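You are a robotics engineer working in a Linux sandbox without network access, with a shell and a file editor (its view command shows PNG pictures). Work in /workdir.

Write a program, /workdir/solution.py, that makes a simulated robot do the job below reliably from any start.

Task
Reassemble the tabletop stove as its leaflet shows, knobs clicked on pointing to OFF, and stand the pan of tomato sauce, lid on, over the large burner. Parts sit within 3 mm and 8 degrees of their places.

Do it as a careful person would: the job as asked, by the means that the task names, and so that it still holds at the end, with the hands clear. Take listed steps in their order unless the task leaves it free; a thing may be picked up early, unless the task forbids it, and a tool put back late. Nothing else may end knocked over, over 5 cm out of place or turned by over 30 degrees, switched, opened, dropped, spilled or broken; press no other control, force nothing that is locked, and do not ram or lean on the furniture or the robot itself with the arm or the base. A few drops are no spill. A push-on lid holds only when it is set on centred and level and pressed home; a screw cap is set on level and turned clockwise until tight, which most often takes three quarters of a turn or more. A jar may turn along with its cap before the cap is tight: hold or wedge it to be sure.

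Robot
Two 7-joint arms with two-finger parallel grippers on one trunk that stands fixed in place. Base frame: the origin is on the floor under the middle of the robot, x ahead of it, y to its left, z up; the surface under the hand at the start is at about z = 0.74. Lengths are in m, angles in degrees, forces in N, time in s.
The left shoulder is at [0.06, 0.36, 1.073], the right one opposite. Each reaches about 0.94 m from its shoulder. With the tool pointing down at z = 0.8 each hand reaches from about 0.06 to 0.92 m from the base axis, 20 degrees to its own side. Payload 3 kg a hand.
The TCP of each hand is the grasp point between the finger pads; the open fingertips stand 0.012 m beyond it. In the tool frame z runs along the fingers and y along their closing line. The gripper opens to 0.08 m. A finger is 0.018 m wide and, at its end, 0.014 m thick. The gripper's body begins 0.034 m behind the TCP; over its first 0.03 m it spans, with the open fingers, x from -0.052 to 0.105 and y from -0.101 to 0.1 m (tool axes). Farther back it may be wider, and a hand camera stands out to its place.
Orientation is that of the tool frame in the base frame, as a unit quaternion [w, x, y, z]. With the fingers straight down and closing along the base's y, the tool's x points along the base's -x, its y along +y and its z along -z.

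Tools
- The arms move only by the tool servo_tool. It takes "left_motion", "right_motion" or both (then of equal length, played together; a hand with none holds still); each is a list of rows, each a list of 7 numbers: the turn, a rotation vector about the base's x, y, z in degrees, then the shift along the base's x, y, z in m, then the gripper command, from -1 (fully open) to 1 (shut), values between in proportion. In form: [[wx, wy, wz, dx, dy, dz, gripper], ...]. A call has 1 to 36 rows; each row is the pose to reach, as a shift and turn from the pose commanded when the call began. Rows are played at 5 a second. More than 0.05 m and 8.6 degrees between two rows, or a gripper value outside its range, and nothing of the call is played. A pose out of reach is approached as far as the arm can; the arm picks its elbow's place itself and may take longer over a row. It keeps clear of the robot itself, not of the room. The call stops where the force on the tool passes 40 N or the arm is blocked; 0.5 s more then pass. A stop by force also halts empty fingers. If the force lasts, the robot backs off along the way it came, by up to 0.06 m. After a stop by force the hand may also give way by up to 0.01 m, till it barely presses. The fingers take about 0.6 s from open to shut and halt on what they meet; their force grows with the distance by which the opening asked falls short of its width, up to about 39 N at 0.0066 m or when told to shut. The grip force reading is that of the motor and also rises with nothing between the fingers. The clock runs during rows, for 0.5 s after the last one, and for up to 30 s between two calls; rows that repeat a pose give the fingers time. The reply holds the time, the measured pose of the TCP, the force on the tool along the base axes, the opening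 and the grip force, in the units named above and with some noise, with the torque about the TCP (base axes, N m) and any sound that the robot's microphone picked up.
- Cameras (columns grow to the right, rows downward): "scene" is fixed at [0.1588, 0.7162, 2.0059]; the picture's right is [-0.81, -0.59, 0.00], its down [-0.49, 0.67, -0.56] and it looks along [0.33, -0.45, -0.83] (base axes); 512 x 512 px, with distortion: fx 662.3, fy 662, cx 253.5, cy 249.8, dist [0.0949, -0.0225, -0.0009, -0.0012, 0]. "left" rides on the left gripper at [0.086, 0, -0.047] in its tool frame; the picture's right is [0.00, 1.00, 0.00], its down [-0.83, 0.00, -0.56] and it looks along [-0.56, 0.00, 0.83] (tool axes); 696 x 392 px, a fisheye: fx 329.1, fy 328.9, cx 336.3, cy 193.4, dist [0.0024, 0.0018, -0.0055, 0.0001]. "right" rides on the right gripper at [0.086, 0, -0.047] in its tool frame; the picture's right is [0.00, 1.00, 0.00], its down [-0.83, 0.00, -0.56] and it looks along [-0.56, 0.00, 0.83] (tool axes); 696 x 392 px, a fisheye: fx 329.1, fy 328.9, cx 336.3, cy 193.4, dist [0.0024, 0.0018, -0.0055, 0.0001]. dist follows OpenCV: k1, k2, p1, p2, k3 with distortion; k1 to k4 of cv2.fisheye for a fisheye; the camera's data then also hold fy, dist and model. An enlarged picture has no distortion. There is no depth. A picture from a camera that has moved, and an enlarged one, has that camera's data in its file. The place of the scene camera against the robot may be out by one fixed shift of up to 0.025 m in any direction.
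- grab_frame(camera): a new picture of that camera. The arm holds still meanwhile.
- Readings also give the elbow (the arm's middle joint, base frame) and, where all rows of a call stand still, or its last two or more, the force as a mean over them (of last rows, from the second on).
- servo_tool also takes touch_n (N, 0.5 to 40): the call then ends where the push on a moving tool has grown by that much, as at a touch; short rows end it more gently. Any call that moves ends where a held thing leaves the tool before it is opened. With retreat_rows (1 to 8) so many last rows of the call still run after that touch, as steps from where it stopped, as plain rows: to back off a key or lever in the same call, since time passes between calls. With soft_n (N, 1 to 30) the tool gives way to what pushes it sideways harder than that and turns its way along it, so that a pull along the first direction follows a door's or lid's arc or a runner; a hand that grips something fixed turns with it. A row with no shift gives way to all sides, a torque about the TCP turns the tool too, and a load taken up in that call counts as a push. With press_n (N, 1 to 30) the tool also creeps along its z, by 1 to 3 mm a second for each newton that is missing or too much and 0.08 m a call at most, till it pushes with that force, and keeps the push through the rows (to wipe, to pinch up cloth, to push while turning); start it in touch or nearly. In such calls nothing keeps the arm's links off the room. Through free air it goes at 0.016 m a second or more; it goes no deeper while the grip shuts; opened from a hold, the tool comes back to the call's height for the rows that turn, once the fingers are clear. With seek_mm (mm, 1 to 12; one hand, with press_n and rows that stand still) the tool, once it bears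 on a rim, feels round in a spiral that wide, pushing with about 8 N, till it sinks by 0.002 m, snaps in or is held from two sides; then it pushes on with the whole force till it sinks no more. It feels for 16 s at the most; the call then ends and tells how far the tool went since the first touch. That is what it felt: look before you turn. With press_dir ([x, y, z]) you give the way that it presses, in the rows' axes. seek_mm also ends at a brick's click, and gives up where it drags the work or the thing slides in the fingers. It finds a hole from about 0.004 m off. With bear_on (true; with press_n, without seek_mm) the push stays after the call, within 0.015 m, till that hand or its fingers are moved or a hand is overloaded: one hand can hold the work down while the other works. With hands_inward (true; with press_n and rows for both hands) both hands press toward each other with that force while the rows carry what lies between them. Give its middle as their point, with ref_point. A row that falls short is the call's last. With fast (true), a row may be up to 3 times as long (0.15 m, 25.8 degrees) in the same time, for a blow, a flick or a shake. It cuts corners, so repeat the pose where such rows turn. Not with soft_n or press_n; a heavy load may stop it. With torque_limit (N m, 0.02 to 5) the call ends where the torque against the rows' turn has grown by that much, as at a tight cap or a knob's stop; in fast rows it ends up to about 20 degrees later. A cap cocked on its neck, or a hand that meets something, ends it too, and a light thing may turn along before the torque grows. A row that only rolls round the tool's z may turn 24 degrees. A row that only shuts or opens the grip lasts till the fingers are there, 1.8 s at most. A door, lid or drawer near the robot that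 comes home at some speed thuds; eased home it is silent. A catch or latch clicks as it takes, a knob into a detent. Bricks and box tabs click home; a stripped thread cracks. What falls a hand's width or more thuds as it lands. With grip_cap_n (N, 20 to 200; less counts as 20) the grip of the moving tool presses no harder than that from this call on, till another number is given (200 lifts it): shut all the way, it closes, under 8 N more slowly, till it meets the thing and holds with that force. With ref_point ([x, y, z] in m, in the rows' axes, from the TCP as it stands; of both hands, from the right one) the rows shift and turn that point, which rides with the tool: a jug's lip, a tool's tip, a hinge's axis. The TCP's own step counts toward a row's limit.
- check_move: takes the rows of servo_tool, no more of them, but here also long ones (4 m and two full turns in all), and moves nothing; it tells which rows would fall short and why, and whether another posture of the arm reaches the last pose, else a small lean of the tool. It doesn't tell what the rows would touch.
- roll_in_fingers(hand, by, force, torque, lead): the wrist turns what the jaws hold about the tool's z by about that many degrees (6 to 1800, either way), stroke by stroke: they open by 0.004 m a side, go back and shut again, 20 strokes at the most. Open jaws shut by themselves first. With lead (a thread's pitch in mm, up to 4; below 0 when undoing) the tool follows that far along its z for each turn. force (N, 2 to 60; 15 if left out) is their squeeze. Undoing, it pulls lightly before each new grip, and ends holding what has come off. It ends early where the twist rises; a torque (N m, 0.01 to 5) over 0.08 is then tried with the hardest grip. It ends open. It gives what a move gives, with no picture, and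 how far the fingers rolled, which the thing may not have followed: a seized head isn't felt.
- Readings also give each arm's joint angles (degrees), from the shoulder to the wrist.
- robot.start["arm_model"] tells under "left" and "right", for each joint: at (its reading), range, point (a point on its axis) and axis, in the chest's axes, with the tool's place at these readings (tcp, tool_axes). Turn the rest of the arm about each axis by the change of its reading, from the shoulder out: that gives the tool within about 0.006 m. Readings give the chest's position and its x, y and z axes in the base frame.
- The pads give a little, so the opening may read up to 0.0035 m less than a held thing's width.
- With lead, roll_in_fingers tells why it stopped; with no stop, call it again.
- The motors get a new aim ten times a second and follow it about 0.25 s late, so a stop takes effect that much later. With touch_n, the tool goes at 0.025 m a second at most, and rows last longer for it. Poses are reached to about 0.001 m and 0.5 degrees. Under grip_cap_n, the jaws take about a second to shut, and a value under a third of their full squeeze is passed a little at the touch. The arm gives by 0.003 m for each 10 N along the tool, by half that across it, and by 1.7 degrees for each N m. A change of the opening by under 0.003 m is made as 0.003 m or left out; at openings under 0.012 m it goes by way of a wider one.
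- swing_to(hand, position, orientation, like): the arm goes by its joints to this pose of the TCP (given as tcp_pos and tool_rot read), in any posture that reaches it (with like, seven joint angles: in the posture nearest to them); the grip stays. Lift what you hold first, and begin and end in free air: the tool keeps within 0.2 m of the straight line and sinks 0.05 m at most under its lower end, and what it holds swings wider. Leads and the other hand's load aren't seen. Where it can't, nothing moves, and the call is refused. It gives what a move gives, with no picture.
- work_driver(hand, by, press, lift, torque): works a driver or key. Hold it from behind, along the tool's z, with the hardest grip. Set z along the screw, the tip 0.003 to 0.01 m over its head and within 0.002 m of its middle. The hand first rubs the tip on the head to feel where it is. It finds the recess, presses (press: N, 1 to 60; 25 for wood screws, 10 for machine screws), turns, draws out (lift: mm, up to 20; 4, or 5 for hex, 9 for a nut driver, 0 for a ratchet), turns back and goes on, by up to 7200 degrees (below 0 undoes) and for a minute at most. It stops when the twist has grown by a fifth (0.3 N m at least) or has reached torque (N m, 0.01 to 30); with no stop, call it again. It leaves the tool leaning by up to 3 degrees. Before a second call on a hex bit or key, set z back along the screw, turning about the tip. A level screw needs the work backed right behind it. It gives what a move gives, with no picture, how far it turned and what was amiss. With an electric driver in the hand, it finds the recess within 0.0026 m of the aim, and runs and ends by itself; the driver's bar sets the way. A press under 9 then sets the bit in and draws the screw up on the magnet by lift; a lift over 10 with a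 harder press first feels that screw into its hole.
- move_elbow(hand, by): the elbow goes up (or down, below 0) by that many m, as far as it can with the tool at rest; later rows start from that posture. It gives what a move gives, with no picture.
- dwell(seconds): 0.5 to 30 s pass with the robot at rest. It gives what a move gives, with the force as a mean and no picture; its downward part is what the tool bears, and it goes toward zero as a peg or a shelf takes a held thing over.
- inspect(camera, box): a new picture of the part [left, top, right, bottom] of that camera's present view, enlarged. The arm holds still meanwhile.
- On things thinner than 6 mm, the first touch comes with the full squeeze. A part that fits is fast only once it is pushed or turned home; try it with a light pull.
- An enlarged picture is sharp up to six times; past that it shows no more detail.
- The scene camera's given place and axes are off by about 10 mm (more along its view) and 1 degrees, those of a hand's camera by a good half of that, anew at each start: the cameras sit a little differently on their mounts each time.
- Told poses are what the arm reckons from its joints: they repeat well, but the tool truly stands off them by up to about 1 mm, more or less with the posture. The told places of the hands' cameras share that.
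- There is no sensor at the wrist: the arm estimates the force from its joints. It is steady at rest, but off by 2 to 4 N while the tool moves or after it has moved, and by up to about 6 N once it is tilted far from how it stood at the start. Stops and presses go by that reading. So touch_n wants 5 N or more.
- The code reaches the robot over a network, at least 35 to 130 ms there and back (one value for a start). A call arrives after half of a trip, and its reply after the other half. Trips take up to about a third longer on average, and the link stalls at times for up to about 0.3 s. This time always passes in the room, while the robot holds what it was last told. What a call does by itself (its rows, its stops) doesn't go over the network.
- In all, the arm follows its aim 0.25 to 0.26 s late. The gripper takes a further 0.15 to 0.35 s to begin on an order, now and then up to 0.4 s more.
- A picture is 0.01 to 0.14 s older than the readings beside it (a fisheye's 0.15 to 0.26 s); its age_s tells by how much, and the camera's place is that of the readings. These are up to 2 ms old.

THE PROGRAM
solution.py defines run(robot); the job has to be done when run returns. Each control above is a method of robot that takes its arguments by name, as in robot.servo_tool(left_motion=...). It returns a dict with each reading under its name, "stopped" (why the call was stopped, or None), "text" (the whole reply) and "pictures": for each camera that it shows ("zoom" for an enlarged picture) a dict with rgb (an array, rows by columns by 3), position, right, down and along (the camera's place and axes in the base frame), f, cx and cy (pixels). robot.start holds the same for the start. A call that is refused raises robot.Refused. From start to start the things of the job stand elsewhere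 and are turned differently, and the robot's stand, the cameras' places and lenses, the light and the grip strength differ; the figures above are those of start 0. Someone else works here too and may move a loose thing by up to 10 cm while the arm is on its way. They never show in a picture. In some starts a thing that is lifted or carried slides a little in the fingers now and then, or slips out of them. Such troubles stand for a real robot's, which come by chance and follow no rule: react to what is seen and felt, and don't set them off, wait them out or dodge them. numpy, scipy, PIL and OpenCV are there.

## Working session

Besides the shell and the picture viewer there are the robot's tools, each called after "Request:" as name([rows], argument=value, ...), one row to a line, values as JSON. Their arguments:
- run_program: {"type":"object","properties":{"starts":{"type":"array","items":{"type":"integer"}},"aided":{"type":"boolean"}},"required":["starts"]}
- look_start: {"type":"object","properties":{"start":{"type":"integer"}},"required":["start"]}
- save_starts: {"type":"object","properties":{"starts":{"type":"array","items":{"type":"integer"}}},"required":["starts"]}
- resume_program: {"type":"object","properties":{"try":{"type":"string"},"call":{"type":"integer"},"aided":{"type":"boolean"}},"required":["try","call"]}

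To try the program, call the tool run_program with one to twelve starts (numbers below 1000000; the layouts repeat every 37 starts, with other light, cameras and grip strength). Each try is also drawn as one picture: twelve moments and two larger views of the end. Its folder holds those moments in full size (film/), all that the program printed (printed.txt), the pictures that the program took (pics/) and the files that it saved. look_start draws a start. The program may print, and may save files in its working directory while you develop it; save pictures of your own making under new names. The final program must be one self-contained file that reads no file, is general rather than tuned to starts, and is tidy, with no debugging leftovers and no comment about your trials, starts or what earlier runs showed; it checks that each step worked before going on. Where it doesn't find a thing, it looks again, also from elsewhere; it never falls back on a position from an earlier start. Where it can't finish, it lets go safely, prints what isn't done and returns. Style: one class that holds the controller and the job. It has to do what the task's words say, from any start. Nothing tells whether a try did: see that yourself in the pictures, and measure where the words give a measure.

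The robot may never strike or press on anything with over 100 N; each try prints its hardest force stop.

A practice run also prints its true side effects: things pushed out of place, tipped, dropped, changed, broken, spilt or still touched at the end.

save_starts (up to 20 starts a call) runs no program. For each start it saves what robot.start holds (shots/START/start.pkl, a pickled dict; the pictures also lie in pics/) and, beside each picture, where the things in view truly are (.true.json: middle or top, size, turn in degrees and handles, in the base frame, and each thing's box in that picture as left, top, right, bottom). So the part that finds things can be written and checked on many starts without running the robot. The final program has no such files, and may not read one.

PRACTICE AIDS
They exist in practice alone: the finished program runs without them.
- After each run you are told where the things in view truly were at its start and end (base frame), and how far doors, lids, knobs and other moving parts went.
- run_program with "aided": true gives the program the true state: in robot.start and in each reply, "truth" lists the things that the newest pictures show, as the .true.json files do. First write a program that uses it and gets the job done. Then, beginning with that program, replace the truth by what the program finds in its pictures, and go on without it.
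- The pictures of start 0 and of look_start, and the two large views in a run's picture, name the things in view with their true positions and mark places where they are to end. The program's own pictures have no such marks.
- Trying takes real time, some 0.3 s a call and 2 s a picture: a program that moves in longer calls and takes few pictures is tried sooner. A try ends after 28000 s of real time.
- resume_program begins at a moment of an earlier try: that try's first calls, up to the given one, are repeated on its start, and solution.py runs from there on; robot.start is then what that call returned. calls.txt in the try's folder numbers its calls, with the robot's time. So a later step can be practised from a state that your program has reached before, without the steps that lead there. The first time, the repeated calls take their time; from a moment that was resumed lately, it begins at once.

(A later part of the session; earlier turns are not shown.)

Request:
run_program(starts=[107,109,110,112,113,131], aided=true)

```text
start 107: the program ran to its end; ended at 630 s after 196 calls; force stops 0; side effects: none; picture: runs/019_start107/film.png
truly, at the start (base frame, m): tabletop stove middle [0.622, -0.102, 0.779], turned -84.0 degrees; mixer tube middle [0.788, 0.105, 0.755], turned -118.0 degrees; large burner crown middle [0.7, 0.38, 0.749], turned -94.0 degrees; large flame cap middle [0.806, -0.124, 0.745], turned -70.0 degrees; pan stand middle [0.576, 0.217, 0.766], turned -86.0 degrees; mixer tube middle [0.816, -0.056, 0.755], turned -120.0 degrees; medium burner crown middle [0.891, 0.259, 0.749], turned -158.0 degrees; medium flame cap middle [0.811, -0.208, 0.745], turned -94.0 degrees; pan stand middle [0.737, 0.218,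 0.766], turned -89.0 degrees; mixer tube middle [0.797, 0.035, 0.755], turned -95.0 degrees; small burner crown middle [0.791, 0.325, 0.749], turned -14.0 degrees; small flame cap middle [0.813, -0.295, 0.745], turned -86.0 degrees; pan stand middle [0.582, 0.363, 0.766], turned -89.0 degrees; small sauce pan middle [0.86, -0.498, 0.762], turned -101.0 degrees; pan lid middle [0.677, -0.45, 0.759], turned -90.0 degrees; control knob middle [0.487, -0.373, 0.752], turned -96.0 degrees
truly, at the end (base frame, m): tabletop stove middle [0.622, -0.102, 0.779], turned -84.0 degrees; mixer tube middle [0.635, 0.045, 0.809], turned -121.0 degrees; large burner crown middle [0.7, 0.38, 0.749], turned -94.0 degrees; large flame cap middle [0.421, -0.179, 0.745], turned -70.0 degrees; pan stand middle [0.576, 0.217, 0.766], turned -86.0 degrees; mixer tube middle [0.753, -0.081, 0.747], turned -126.0 degrees; medium burner crown middle [0.891, 0.259, 0.749], turned -158.0 degrees; medium flame cap middle [0.402, -0.34, 0.745], turned -91.0 degrees; pan stand middle [0.737, 0.218, 0.766], turned -89.0 degrees; mixer tube middle [0.649, -0.099, 0.809], turned -97.0 degrees; small burner crown middle [0.791, 0.325, 0.749], turned -14.0 degrees; small flame cap middle [0.813, -0.295, 0.745], turned -86.0 degrees; pan stand middle [0.582, 0.363, 0.766], turned -89.0 degrees; small sauce pan middle [0.86, -0.498, 0.762], turned -101.0 degrees; pan lid middle [0.677, -0.45, 0.759], turned -90.0 degrees; control knob middle [0.487, -0.373, 0.752], turned -96.0 degrees
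Setback: the tube slipped out of the fingers.
Setback: there is no way to carry the tube.
Setback: there is no way to carry the tube.
Setback: there is no way to carry the tube.
Setback: there is no way to carry the tube.
Setback: there is no way to carry the tube.
Setback: there is no way to carry the tube.
Setback: there is no way to carry the tube.
Setback: there is no way to carry the tube.
Setback: there is no way to carry the tube.
Not done. Still to be fitted: tube, large crown, medium crown, small crown, large cap, medium cap, small cap, knob, knob, knob, stand, stand, stand, pan, lid.

start 109: the program ran to its end; ended at 1863 s after 996 calls; force stops 0; side effects: none; picture: runs/019_start109/film.png
truly, at the start (base frame, m): tabletop stove middle [0.595, -0.097, 0.779], turned -93.0 degrees; mixer tube middle [0.821, 0.099, 0.755], turned -73.0 degrees; large burner crown middle [0.699, 0.384, 0.749], turned -95.0 degrees; large flame cap middle [0.771, -0.133, 0.745], turned -118.0 degrees; pan stand middle [0.565, 0.214, 0.766], turned -100.0 degrees; mixer tube middle [0.781, 0.075, 0.755], turned -83.0 degrees; medium burner crown middle [0.889, 0.238, 0.749], turned -145.0 degrees; medium flame cap middle [0.793, -0.229, 0.745], turned -118.0 degrees; pan stand middle [0.761, 0.21, 0.766], turned -94.0 degrees; mixer tube middle [0.748, -0.027, 0.755], turned -93.0 degrees; small burner crown middle [0.851, 0.401, 0.749], turned -1.0 degrees; small flame cap middle [0.757, -0.312, 0.745], turned -74.0 degrees; pan stand middle [0.583, 0.391, 0.766], turned -89.0 degrees; small sauce pan middle [0.848, -0.494, 0.762], turned -106.0 degrees; pan lid middle [0.674, -0.465, 0.759], turned -88.0 degrees; control knob middle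 [0.509, -0.398, 0.752], turned -68.0 degrees
truly, at the end (base frame, m): tabletop stove middle [0.595, -0.097, 0.779], turned -93.0 degrees; large burner crown middle [0.626, 0.047, 0.815], turned -93.0 degrees; large flame cap middle [0.63, 0.047, 0.826], turned -112.0 degrees; pan stand middle [0.565, 0.214, 0.766], turned -100.0 degrees; medium burner crown middle [0.619, -0.097, 0.815], turned -94.0 degrees; medium flame cap middle [0.624, -0.097, 0.826], turned -132.0 degrees; pan stand middle [0.761, 0.21, 0.766], turned -94.0 degrees; mixer tube middle [0.615, -0.243, 0.809], turned 104.0 degrees; small burner crown middle [0.611, -0.243, 0.815], turned -93.0 degrees; small flame cap middle [0.421, 0.259, 0.745], turned 177.0 degrees; pan stand middle [0.583, 0.391, 0.766], turned -89.0 degrees; small sauce pan middle [0.848, -0.494, 0.762], turned -106.0 degrees; pan lid middle [0.674, -0.465, 0.759], turned -88.0 degrees; control knob middle [0.509, -0.398, 0.752], turned -68.0 degrees; control knob middle [0.497, -0.485, 0.752], turned -115.0 degrees; control knob middle [0.561, -0.492, 0.752], turned -23.0 degrees
Setback: the tube slipped out of the fingers.
Setback: the medium crown slipped out of the fingers.
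Setback: the small cap slipped out of the fingers.
Setback: the large cap slipped out of the fingers.
Setback: the small cap does not go into its place.
Setback: the small cap does not go into its place.
Setback: the fingers did not close on the small cap.
Setback: the small cap does not go into its place.
Setback: the small cap does not go into its place.
Setback: the small cap does not go into its place.
Setback: the small cap does not go into its place.
Setback: the small cap does not go into its place.
Setback: the small cap does not go into its place.
Not done. Still to be fitted: small cap, knob, knob, knob, stand, stand, stand, pan, lid.

start 110: the program ran to its end; ended at 1133 s after 348 calls; force stops 0; side effects: none; picture: runs/019_start110/film.png
truly, at the start (base frame, m): tabletop stove middle [0.605, -0.105, 0.779], turned -94.0 degrees; mixer tube middle [0.693, 0.151, 0.755], turned -73.0 degrees; large burner crown middle [0.617, 0.326, 0.749], turned -85.0 degrees; large flame cap middle [0.797, -0.083, 0.745], turned -68.0 degrees; pan stand middle [0.546, 0.208, 0.766], turned -93.0 degrees; mixer tube middle [0.815, 0.073, 0.755], turned -110.0 degrees; medium burner crown middle [0.913, 0.333, 0.749], turned -147.0 degrees; medium flame cap middle [0.799, -0.225, 0.745], turned -110.0 degrees; pan stand middle [0.812, 0.212, 0.766], turned -83.0 degrees; mixer tube middle [0.755, 0.063, 0.755], turned -83.0 degrees; small burner crown middle [0.73, 0.387, 0.749], turned -5.0 degrees; small flame cap middle [0.767, -0.3, 0.745], turned -90.0 degrees; pan stand middle [0.487, 0.376, 0.766], turned -76.0 degrees; small sauce pan middle [0.895, -0.491, 0.762], turned -117.0 degrees; pan lid middle [0.682, -0.451, 0.759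], turned -91.0 degrees; control knob middle [0.429, -0.34, 0.752], turned -46.0 degrees
truly, at the end (base frame, m): tabletop stove middle [0.605, -0.105, 0.779], turned -94.0 degrees; mixer tube middle [0.642, 0.038, 0.809], turned -74.0 degrees; large burner crown middle [0.617, 0.326, 0.749], turned -85.0 degrees; large flame cap middle [0.797, -0.083, 0.745], turned -68.0 degrees; pan stand middle [0.546, 0.208, 0.766], turned -93.0 degrees; mixer tube middle [0.623, -0.251, 0.809], turned -114.0 degrees; medium burner crown middle [0.913, 0.333, 0.749], turned -147.0 degrees; medium flame cap middle [0.799, -0.225, 0.745], turned -110.0 degrees; pan stand middle [0.812, 0.212, 0.766], turned -83.0 degrees; mixer tube middle [0.73, 0.051, 0.747], turned -3.0 degrees; small burner crown middle [0.73, 0.387, 0.749], turned -5.0 degrees; small flame cap middle [0.767, -0.3, 0.745], turned -90.0 degrees; pan stand middle [0.487, 0.376, 0.766], turned -76.0 degrees; small sauce pan middle [0.895, -0.491, 0.762], turned -117.0 degrees; pan lid middle [0.682, -0.451, 0.759], turned -91.0 degrees; control knob middle [0.429, -0.34, 0.752], turned -46.0 degrees
Setback: the tube slipped out of the fingers.
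Setback: the tube slipped out of the fingers.
Setback: there is no way to carry the tube.
Setback: there is no way to carry the tube.
Setback: the fingers did not close on the tube.
Setback: there is no way to carry the tube.
Setback: there is no way to carry the tube.
Setback: there is no way to carry the tube.
Setback: there is no way to carry the tube.
Setback: there is no way to carry the tube.
Setback: there is no way to carry the tube.
Not done. Still to be fitted: tube, large crown, medium crown, small crown, large cap, medium cap, small cap, knob, knob, knob, stand, stand, stand, pan, lid.

start 112: the program ran to its end; ended at 746 s after 264 calls; force stops 0; side effects: none; picture: runs/019_start112/film.png
truly, at the start (base frame, m): tabletop stove middle [0.587, -0.126, 0.779], turned -90.0 degrees; mixer tube middle [0.737, 0.037, 0.755], turned -78.0 degrees; large burner crown middle [0.714, 0.334, 0.749], turned -74.0 degrees; large flame cap middle [0.788, -0.137, 0.745], turned -103.0 degrees; pan stand middle [0.611, 0.186, 0.766], turned -84.0 degrees; mixer tube middle [0.782, 0.076, 0.755], turned -111.0 degrees; medium burner crown middle [0.905, 0.33, 0.749], turned -125.0 degrees; medium flame cap middle [0.77, -0.238, 0.745], turned -71.0 degrees; pan stand middle [0.833, 0.191, 0.766], turned -69.0 degrees; mixer tube middle [0.825, -0.066, 0.755], turned -92.0 degrees; small burner crown middle [0.739, 0.434, 0.749], turned -54.0 degrees; small flame cap middle [0.794, -0.308, 0.745], turned -90.0 degrees; pan stand middle [0.568, 0.349, 0.766], turned -88.0 degrees; small sauce pan middle [0.881, -0.492, 0.762], turned -107.0 degrees; pan lid middle [0.684, -0.444, 0.759], turned -92.0 degrees; control knob middle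 [0.552, -0.39, 0.752], turned -47.0 degrees
truly, at the end (base frame, m): tabletop stove middle [0.587, -0.126, 0.779], turned -90.0 degrees; mixer tube middle [0.616, -0.271, 0.809], turned -82.0 degrees; large burner crown middle [0.714, 0.334, 0.749], turned -74.0 degrees; large flame cap middle [0.788, -0.137, 0.745], turned -103.0 degrees; pan stand middle [0.611, 0.186, 0.766], turned -84.0 degrees; mixer tube middle [0.614, -0.126, 0.809], turned -105.0 degrees; medium burner crown middle [0.905, 0.33, 0.749], turned -125.0 degrees; medium flame cap middle [0.77, -0.238, 0.745], turned -71.0 degrees; pan stand middle [0.833, 0.191, 0.766], turned -69.0 degrees; mixer tube middle [0.497, 0.119, 0.747], turned -82.0 degrees; small burner crown middle [0.739, 0.434, 0.749], turned -54.0 degrees; small flame cap middle [0.794, -0.308, 0.745], turned -90.0 degrees; pan stand middle [0.568, 0.349, 0.766], turned -88.0 degrees; small sauce pan middle [0.881, -0.492, 0.762], turned -107.0 degrees; pan lid middle [0.684, -0.444, 0.759], turned -92.0 degrees; control knob middle [0.552, -0.39, 0.752], turned -47.0 degrees
Setback: the tube slipped out of the fingers.
Setback: the tube slipped out of the fingers.
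Setback: the tube slipped out of the fingers.
Setback: the tube slipped out of the fingers.
Setback: the tube slipped out of the fingers.
Setback: the tube slipped out of the fingers.
Setback: there is no way to carry the tube.
Setback: the tube is not between the fingers.
Setback: there is no way to carry the tube.
Not done. Still to be fitted: tube, large crown, medium crown, small crown, large cap, medium cap, small cap, knob, knob, knob, stand, stand, stand, pan, lid.

start 113: the program ran to its end; ended at 2036 s after 1131 calls; force stops 0; side effects: none; picture: runs/019_start113/film.png
truly, at the start (base frame, m): tabletop stove middle [0.59, -0.111, 0.779], turned -94.0 degrees; mixer tube middle [0.835, 0.016, 0.755], turned -121.0 degrees; large burner crown middle [0.662, 0.382, 0.749], turned -80.0 degrees; large flame cap middle [0.788, -0.114, 0.745], turned -81.0 degrees; pan stand middle [0.604, 0.217, 0.766], turned -97.0 degrees; mixer tube middle [0.753, -0.002, 0.755], turned -55.0 degrees; medium burner crown middle [0.878, 0.308, 0.749], turned -128.0 degrees; medium flame cap middle [0.811, -0.207, 0.745], turned -112.0 degrees; pan stand middle [0.83, 0.184, 0.766], turned -83.0 degrees; mixer tube middle [0.795, 0.06, 0.755], turned -57.0 degrees; small burner crown middle [0.82, 0.434, 0.749], turned -52.0 degrees; small flame cap middle [0.755, -0.294, 0.745], turned -106.0 degrees; pan stand middle [0.542, 0.388, 0.766], turned -94.0 degrees; small sauce pan middle [0.894, -0.491, 0.762], turned -114.0 degrees; pan lid middle [0.681, -0.485, 0.759], turned -83.0 degrees; control knob middle [0.499, -0.381, 0.752], turned -57.0 degrees
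truly, at the end (base frame, m): tabletop stove middle [0.59, -0.111, 0.779], turned -94.0 degrees; mixer tube middle [0.609, -0.258, 0.809], turned -126.0 degrees; large burner crown middle [0.624, 0.032, 0.815], turned -94.0 degrees; large flame cap middle [0.629, 0.032, 0.826], turned -94.0 degrees; pan stand middle [0.604, 0.217, 0.766], turned -97.0 degrees; medium burner crown middle [0.614, -0.113, 0.815], turned -94.0 degrees; medium flame cap middle [0.619, -0.114, 0.826], turned -126.0 degrees; pan stand middle [0.83, 0.184, 0.766], turned -83.0 degrees; small burner crown middle [0.605, -0.257, 0.815], turned -94.0 degrees; small flame cap middle [0.726, -0.281, 0.745], turned -44.0 degrees; pan stand middle [0.542, 0.388, 0.766], turned -94.0 degrees; small sauce pan middle [0.894, -0.491, 0.762], turned -114.0 degrees; pan lid middle [0.681, -0.485, 0.759], turned -83.0 degrees; control knob middle [0.499, -0.381, 0.752], turned -57.0 degrees; control knob middle [0.427, -0.373, 0.752], turned -127.0 degrees; control knob middle [0.477, -0.448, 0.752], turned -66.0 degrees
Setback: the left arm cannot reach where it should go.
Setback: the small cap slipped out of the fingers.
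Setback: the small cap does not go into its place.
Setback: the small cap does not go into its place.
Setback: the small cap does not go into its place.
Setback: the small cap does not go into its place.
Setback: the small cap does not go into its place.
Setback: the small cap does not go into its place.
Setback: the small cap does not go into its place.
Setback: the small cap does not go into its place.
Setback: the small cap does not go into its place.
Setback: the small cap does not go into its place.
Setback: the small cap does not go into its place.
Not done. Still to be fitted: small cap, knob, knob, knob, stand, stand, stand, pan, lid.

start 131: the program ran to its end; ended at 655 s after 194 calls; force stops 0; side effects: none; picture: runs/019_start131/film.png
truly, at the start (base frame, m): tabletop stove middle [0.604, -0.104, 0.779], turned -95.0 degrees; mixer tube middle [0.837, 0.105, 0.755], turned -72.0 degrees; large burner crown middle [0.726, 0.343, 0.749], turned -70.0 degrees; large flame cap middle [0.787, -0.073, 0.745], turned -91.0 degrees; pan stand middle [0.535, 0.216, 0.766], turned -94.0 degrees; mixer tube middle [0.765, -0.017, 0.755], turned -95.0 degrees; medium burner crown middle [0.932, 0.277, 0.749], turned -92.0 degrees; medium flame cap middle [0.8, -0.15, 0.745], turned -81.0 degrees; pan stand middle [0.744, 0.215, 0.766], turned -80.0 degrees; mixer tube middle [0.811, 0.017, 0.755], turned -93.0 degrees; small burner crown middle [0.842, 0.349, 0.749], turned -46.0 degrees; small flame cap middle [0.821, -0.257, 0.745], turned -97.0 degrees; pan stand middle [0.589, 0.373, 0.766], turned -102.0 degrees; small sauce pan middle [0.906, -0.509, 0.762], turned -94.0 degrees; pan lid middle [0.678, -0.45, 0.759],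 turned -87.0 degrees; control knob middle [0.56, -0.402, 0.752], turned -84.0 degrees
truly, at the end (base frame, m): tabletop stove middle [0.604, -0.104, 0.779], turned -95.0 degrees; mixer tube middle [0.756, 0.006, 0.747], turned -25.0 degrees; large burner crown middle [0.726, 0.343, 0.749], turned -70.0 degrees; large flame cap middle [0.42, 0.22, 0.745], turned -91.0 degrees; pan stand middle [0.535, 0.216, 0.766], turned -94.0 degrees; mixer tube middle [0.42, 0.06, 0.755], turned -103.0 degrees; medium burner crown middle [0.932, 0.277, 0.749], turned -92.0 degrees; medium flame cap middle [0.8, -0.15, 0.745], turned -81.0 degrees; pan stand middle [0.744, 0.215, 0.766], turned -80.0 degrees; mixer tube middle [0.618, -0.251, 0.809], turned -88.0 degrees; small burner crown middle [0.842, 0.349, 0.749], turned -46.0 degrees; small flame cap middle [0.821, -0.257, 0.745], turned -97.0 degrees; pan stand middle [0.589, 0.373, 0.766], turned -102.0 degrees; small sauce pan middle [0.906, -0.509, 0.762], turned -94.0 degrees; pan lid middle [0.678, -0.45, 0.759], turned -87.0 degrees; control knob middle [0.56, -0.402, 0.752], turned -84.0 degrees
Setback: the tube slipped out of the fingers.
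Setback: the tube slipped out of the fingers.
Setback: there is no way to carry the tube.
Setback: there is no way to carry the tube.
Setback: there is no way to carry the tube.
Setback: there is no way to carry the tube.
Setback: there is no way to carry the tube.
Setback: there is no way to carry the tube.
Setback: there is no way to carry the tube.
Setback: there is no way to carry the tube.
Not done. Still to be fitted: tube, tube, large crown, medium crown, small crown, large cap, medium cap, small cap, knob, knob, knob, stand, stand, stand, pan, lid.
```

```bash
cd /workdir; grep -vE "still|base|found" runs/019_start112/dbg.txt | awk '/slipped/{p++} p>1' | cut -c1-140 | awk 'NR<=62'; echo; grep -B8 -A3 "cannot reach" runs/019_start113/dbg.txt | cut -c1-150;  grep -vE "still|base|found" runs/019_start113/dbg.txt | awk '/cap slipped/{p++} p' | cut -c1-140 | awk 'NR<=16'
```

```text
[89] TROUBLE the tube slipped out of the fingers
[98] located tube [ 715.4  -11.2  739.6 -105.5    1. ] 0.76
[98] 264s tube [ 715.4  -11.2  740.  -105.5    0. ] -> place right [174.  -0.   0.] [  0.617  -0.271   0.821 170.523   0.022   0.007] 1.5
[101]    above [ 714.6  -11.1  739.8 -105.5    0. ] 0.72 81 
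[102]    short -0.5 off [-0.1  0.3] push 0.0
[103]    close [ 714.3  -10.9  739.2 -105.5    0.1] 0.84 81 off [ 0.2  0.1 -0.1]
[104]    gap 0.013 of 0.014
[107]    ! INJECTED the held thing left the tool None
[107] TROUBLE the tube slipped out of the fingers
[116] located tube [ 630.4 -233.6  793.4 -146.9    0.7] 0.65
[116] clear tube [ 630.4 -233.6  793.4 -146.9    0.7] 10 0.7
[116] 330s tube [ 630.4 -233.6  793.4 -146.9    0.7] -> away right [63.  0.  1.] [ 0.42  -0.36   0.766 60.    -0.     0.   ] 0.7
[118]    above [ 630.5 -232.7  792.9 -148.     0.7] 0.67 81 
[119]    short -0.3 off [-0.4 -0.6] push -2.1
[120]    close [ 630.7 -233.2  793.6 -147.9    0.6] 0.82 81 off [ 0.4 -0.4  1. ]
[122]    gap 0.013 of 0.014
[127]    hold [-0.2  0.   0. ] [ 0.1 -0.   0. ] 0.88 52
[129]    ! the force on the tool changed by as much as w None
[129]    short -0.5 off [-0.7 -0.2] push 0.6
[132] 376s tube [ 419.3 -360.1  740.  -150.     0. ] -> place right [20. -0.  0.] [ 0.617 -0.271  0.821 20.523 -0.015 -0.017] 1.2
[134]    above [ 419.9 -360.1  739.2 -150.     0. ] 0.73 81 
[135]    short -0.9 off [0.1 0.3] push 1.2
[136]    close [ 419.9 -360.   739.6 -150.     0. ] 0.85 81 off [-0.2 -0.2  1.3]
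[138]    gap 0.013 of 0.014
[142]    hold [0.4 0.1 0. ] [-0.1  1.4 -0. ] 0.76 53
[144]    hold [ 0.6  0.1 -0.4] [ 0.1  2.  -0. ] 0.79 55
[146]    short 0.1 off [0.1 0.2] push 1.6
[150]    CHECK tube [-0.2 -0.2 -0.3] [-0.2 -0.7 -0. ] 0.77 61
[150] 405s tube [826.6 -66.  740.    0.    0. ] -> place right [150.  25.   0.] [  0.612   0.02    0.822 150.503  25.027   0.008] 2.1
[153]    above [825.1 -65.7 739.7   0.    0. ] 0.76 81 
[154]    short 0.5 off [-0.2 -0.4] push -1.6
[155]    close [824.9 -66.  739.    0.    0. ] 0.94 81 off [ 0.6 -0.1 -1.1]
[157]    gap 0.0133 of 0.014
[160]    ! INJECTED the held thing left the tool None
[160] TROUBLE the tube slipped out of the fingers
[169] located tube [646.1   4.9 794.   34.6   0.6] 0.75
[169] clear tube [646.1   4.9 794.   34.6   0.6] 10 0.9
[169] 440s tube [646.1   4.9 794.   34.6   0.6] -> away right [5. 8. 0.] [ 0.42   0.12   0.768 -0.     8.     0.   ] 0.9
[171]    above [645.1   5.1 793.8  33.9   0.6] 0.56 72 
[172]    short 1.0 off [-0.4  0.9] push 0.7
[173]    close [645.6   4.8 793.9  33.7   0.4] 0.9 70 off [ 1.  -1.1 -0.8]
[175]    gap 0.0133 of 0.014
[178]    ! the held thing left the tool; the commanded p None
[178] TROUBLE the tube slipped out of the fingers
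[187] located tube [425.9 108.8 745.6  90.7  89.3] 0.75
[187] clear tube [425.9 108.8 746.9  90.7  89.3] 4 10.4
[187] 491s tube [425.9 108.8 746.9  90.7  89.3] -> away right [  1. -19. -13.] [  0.499   0.081   0.814 110.     70.      0.   ] 10.4
[189] unwind [-28.8, -14.7, 54.3, 126.5, 13.3, 62.8, 18.6]
[190]     to [4.4, -9.3, 23.4, 127.0, 4.1, 61.3, 25.6]
[192]    above [426.6 108.  745.8  88.9  89.3] 0.7 82 
[193]    ! the force on the tool changed by as much as w None
[193]    short 2.4 off [0.1 0.1] push 0.2
[194]    close [426.5 108.1 746.   89.6  89.4] 0.76 86 off [-1.1  0.3 -2.2]
[196]    gap 0.0126 of 0.014
[201]    hold [ 0.1  0.2 -0.3] [ 0.3 -1.8  0.1] 0.62 54
[203]    short 0.5 off [0.5 0. ] push 5.5
[206] clear tube [ 502.9   70.   789.4 -150.1    0. ] 10 0.5
[206] 553s tube [ 502.9   70.   789.4 -150.1    0. ] -> away left [-30.  -0.   0.] [  0.4     0.14    0.766 -30.     -0.      0.   ] 0.5
[210]    above [ 504.4   70.1  788.8 -150.1    0. ] 0.84 81 
[211]    short 0.5 off [ 0.2 -0.3] push 1.2
[212]    close [ 503.6   70.6  790.3 -150.1    0.1] 0.91 81 off [-1.3  0.3  1. ]
[214]    gap 0.0133 of 0.014

[137] 314s medium crown [881.8 305.2 740.  -37.3   0. ] -> stopover left [113.  40.   0.] [  0.419   0.408   0.757 100.993  40.      0.   ] 5.7
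[141]    above [882.1 304.9 739.5 -38.1   0. ] 0.86 287 
[142]    short 0.3 off [-0.6  0.3] push 1.2
[143]    close [881.9 304.8 739.9 -38.1   0.2] 0.7 269 off [-0.5 -0.2 -0.3]
[144]    gap 0.0488 of 0.05
[149]    hold [-0.2  0.1  0.1] [ 0.1 -0.1  0.2] 0.79 256
[151]    short -0.1 off [-0.2  0.5] push 4.3
[154] 371s medium crown [419.8 400.5 740.  -48.9   0. ] -> place left [-39.  -0.   0.] [ 0.619 -0.113  0.82   5.993 -0.02  -0.034] 1.7
[154] TROUBLE the left arm cannot reach where it should go
[172] found medium cap [ 811.2 -206.7  739.7   -0.     0. ] 0.94 0.79
[172] found large cap [ 788.9 -114.4  739.6   -0.     0. ] 0.94 0.78
[172] found knob [ 477.3 -447.7  739.6   23.4    0. ] 0.94 0.71
[201] TROUBLE the small cap slipped out of the fingers
[210] located small cap [ 722.5 -280.2  740.4   33.2    1.2] 0.95
[210] 502s large cap [ 788.9 -114.4  740.     0.     0. ] -> place right [-20.   4.   0.] [  0.629   0.032   0.835 -33.482   4.21    0.162] 
[213]    above [ 788.5 -114.6  739.3    0.     0. ] 0.96 107 
[214]    short -0.7 off [ 0.2 -0.3] push 0.8
[215]    close [ 788.3 -114.6  739.6    0.     0.1] 0.82 105 off [-0.5  0.2  0.9]
[217]    gap 0.059 of 0.06
[221]    hold [0.7 0.  0.3] [0.3 0.1 0.2] 0.84 98
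[223]    hold [ 0.2 -0.  -0.2] [-0.3 -0.1 -0.2] 0.81 98
[225]    short 0.5 off [0.5 0.3] push 3.8
[229]    CHECK large cap [0.5 0.5 0.6] [-0.1  0.2  0. ] 0.93 106
[229] 548s medium cap [ 811.2 -206.7  740.     0.     0. ] -> place right [-20.   4.   0.] [  0.619  -0.114   0.835 -33.732   4.102  -0.027]
[232]    above [ 810.7 -206.8  739.1    0.     0. ] 0.96 90 
[233]    short -0.2 off [-0.6 -0.7] push 0.6
[234]    close [ 810.5 -206.9  739.6   -0.     0. ] 0.83 91 off [0.2 0.8 0.7]
[236]    gap 0.0493 of 0.05
```

```bash
cd /workdir; ls; ls runs | tail -30; cat dev/build.sh; wc -l src/*
```

```text
bak
dev
pics
runs
shots
solution.py
src
start0
view
016_start13
016_start14
016_start15
016_start16
016_start17
016_start18
016_start20
016_start21
016_start24
016_start6
017_start101
017_start102
017_start103
017_start104
017_start105
017_start106
018_start107
018_start108
018_start109
018_start110
018_start112
018_start113
018_start114
018_start131
019_start107
019_start109
019_start110
019_start112
019_start113
019_start131
#!/bin/bash
cd /workdir
if [ "$1" = clean ]; then cat src/[a-z]_*.py | grep -v '# dbg$' > solution.py; else cat src/[a-z]_*.py dev/logwrap.py > solution.py; fi
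if [ "$1" = drop ]; then echo "DROPS = dict($2)" >> solution.py; fi
python3 -c "import ast;ast.parse(open('solution.py').read())"; wc -l solution.py
  285 src/a_geometry.py
  188 src/b_vision.py
   74 src/c_room.py
  216 src/d_find.py
  158 src/e_plan.py
  737 src/f_job.py
 1658 total
```

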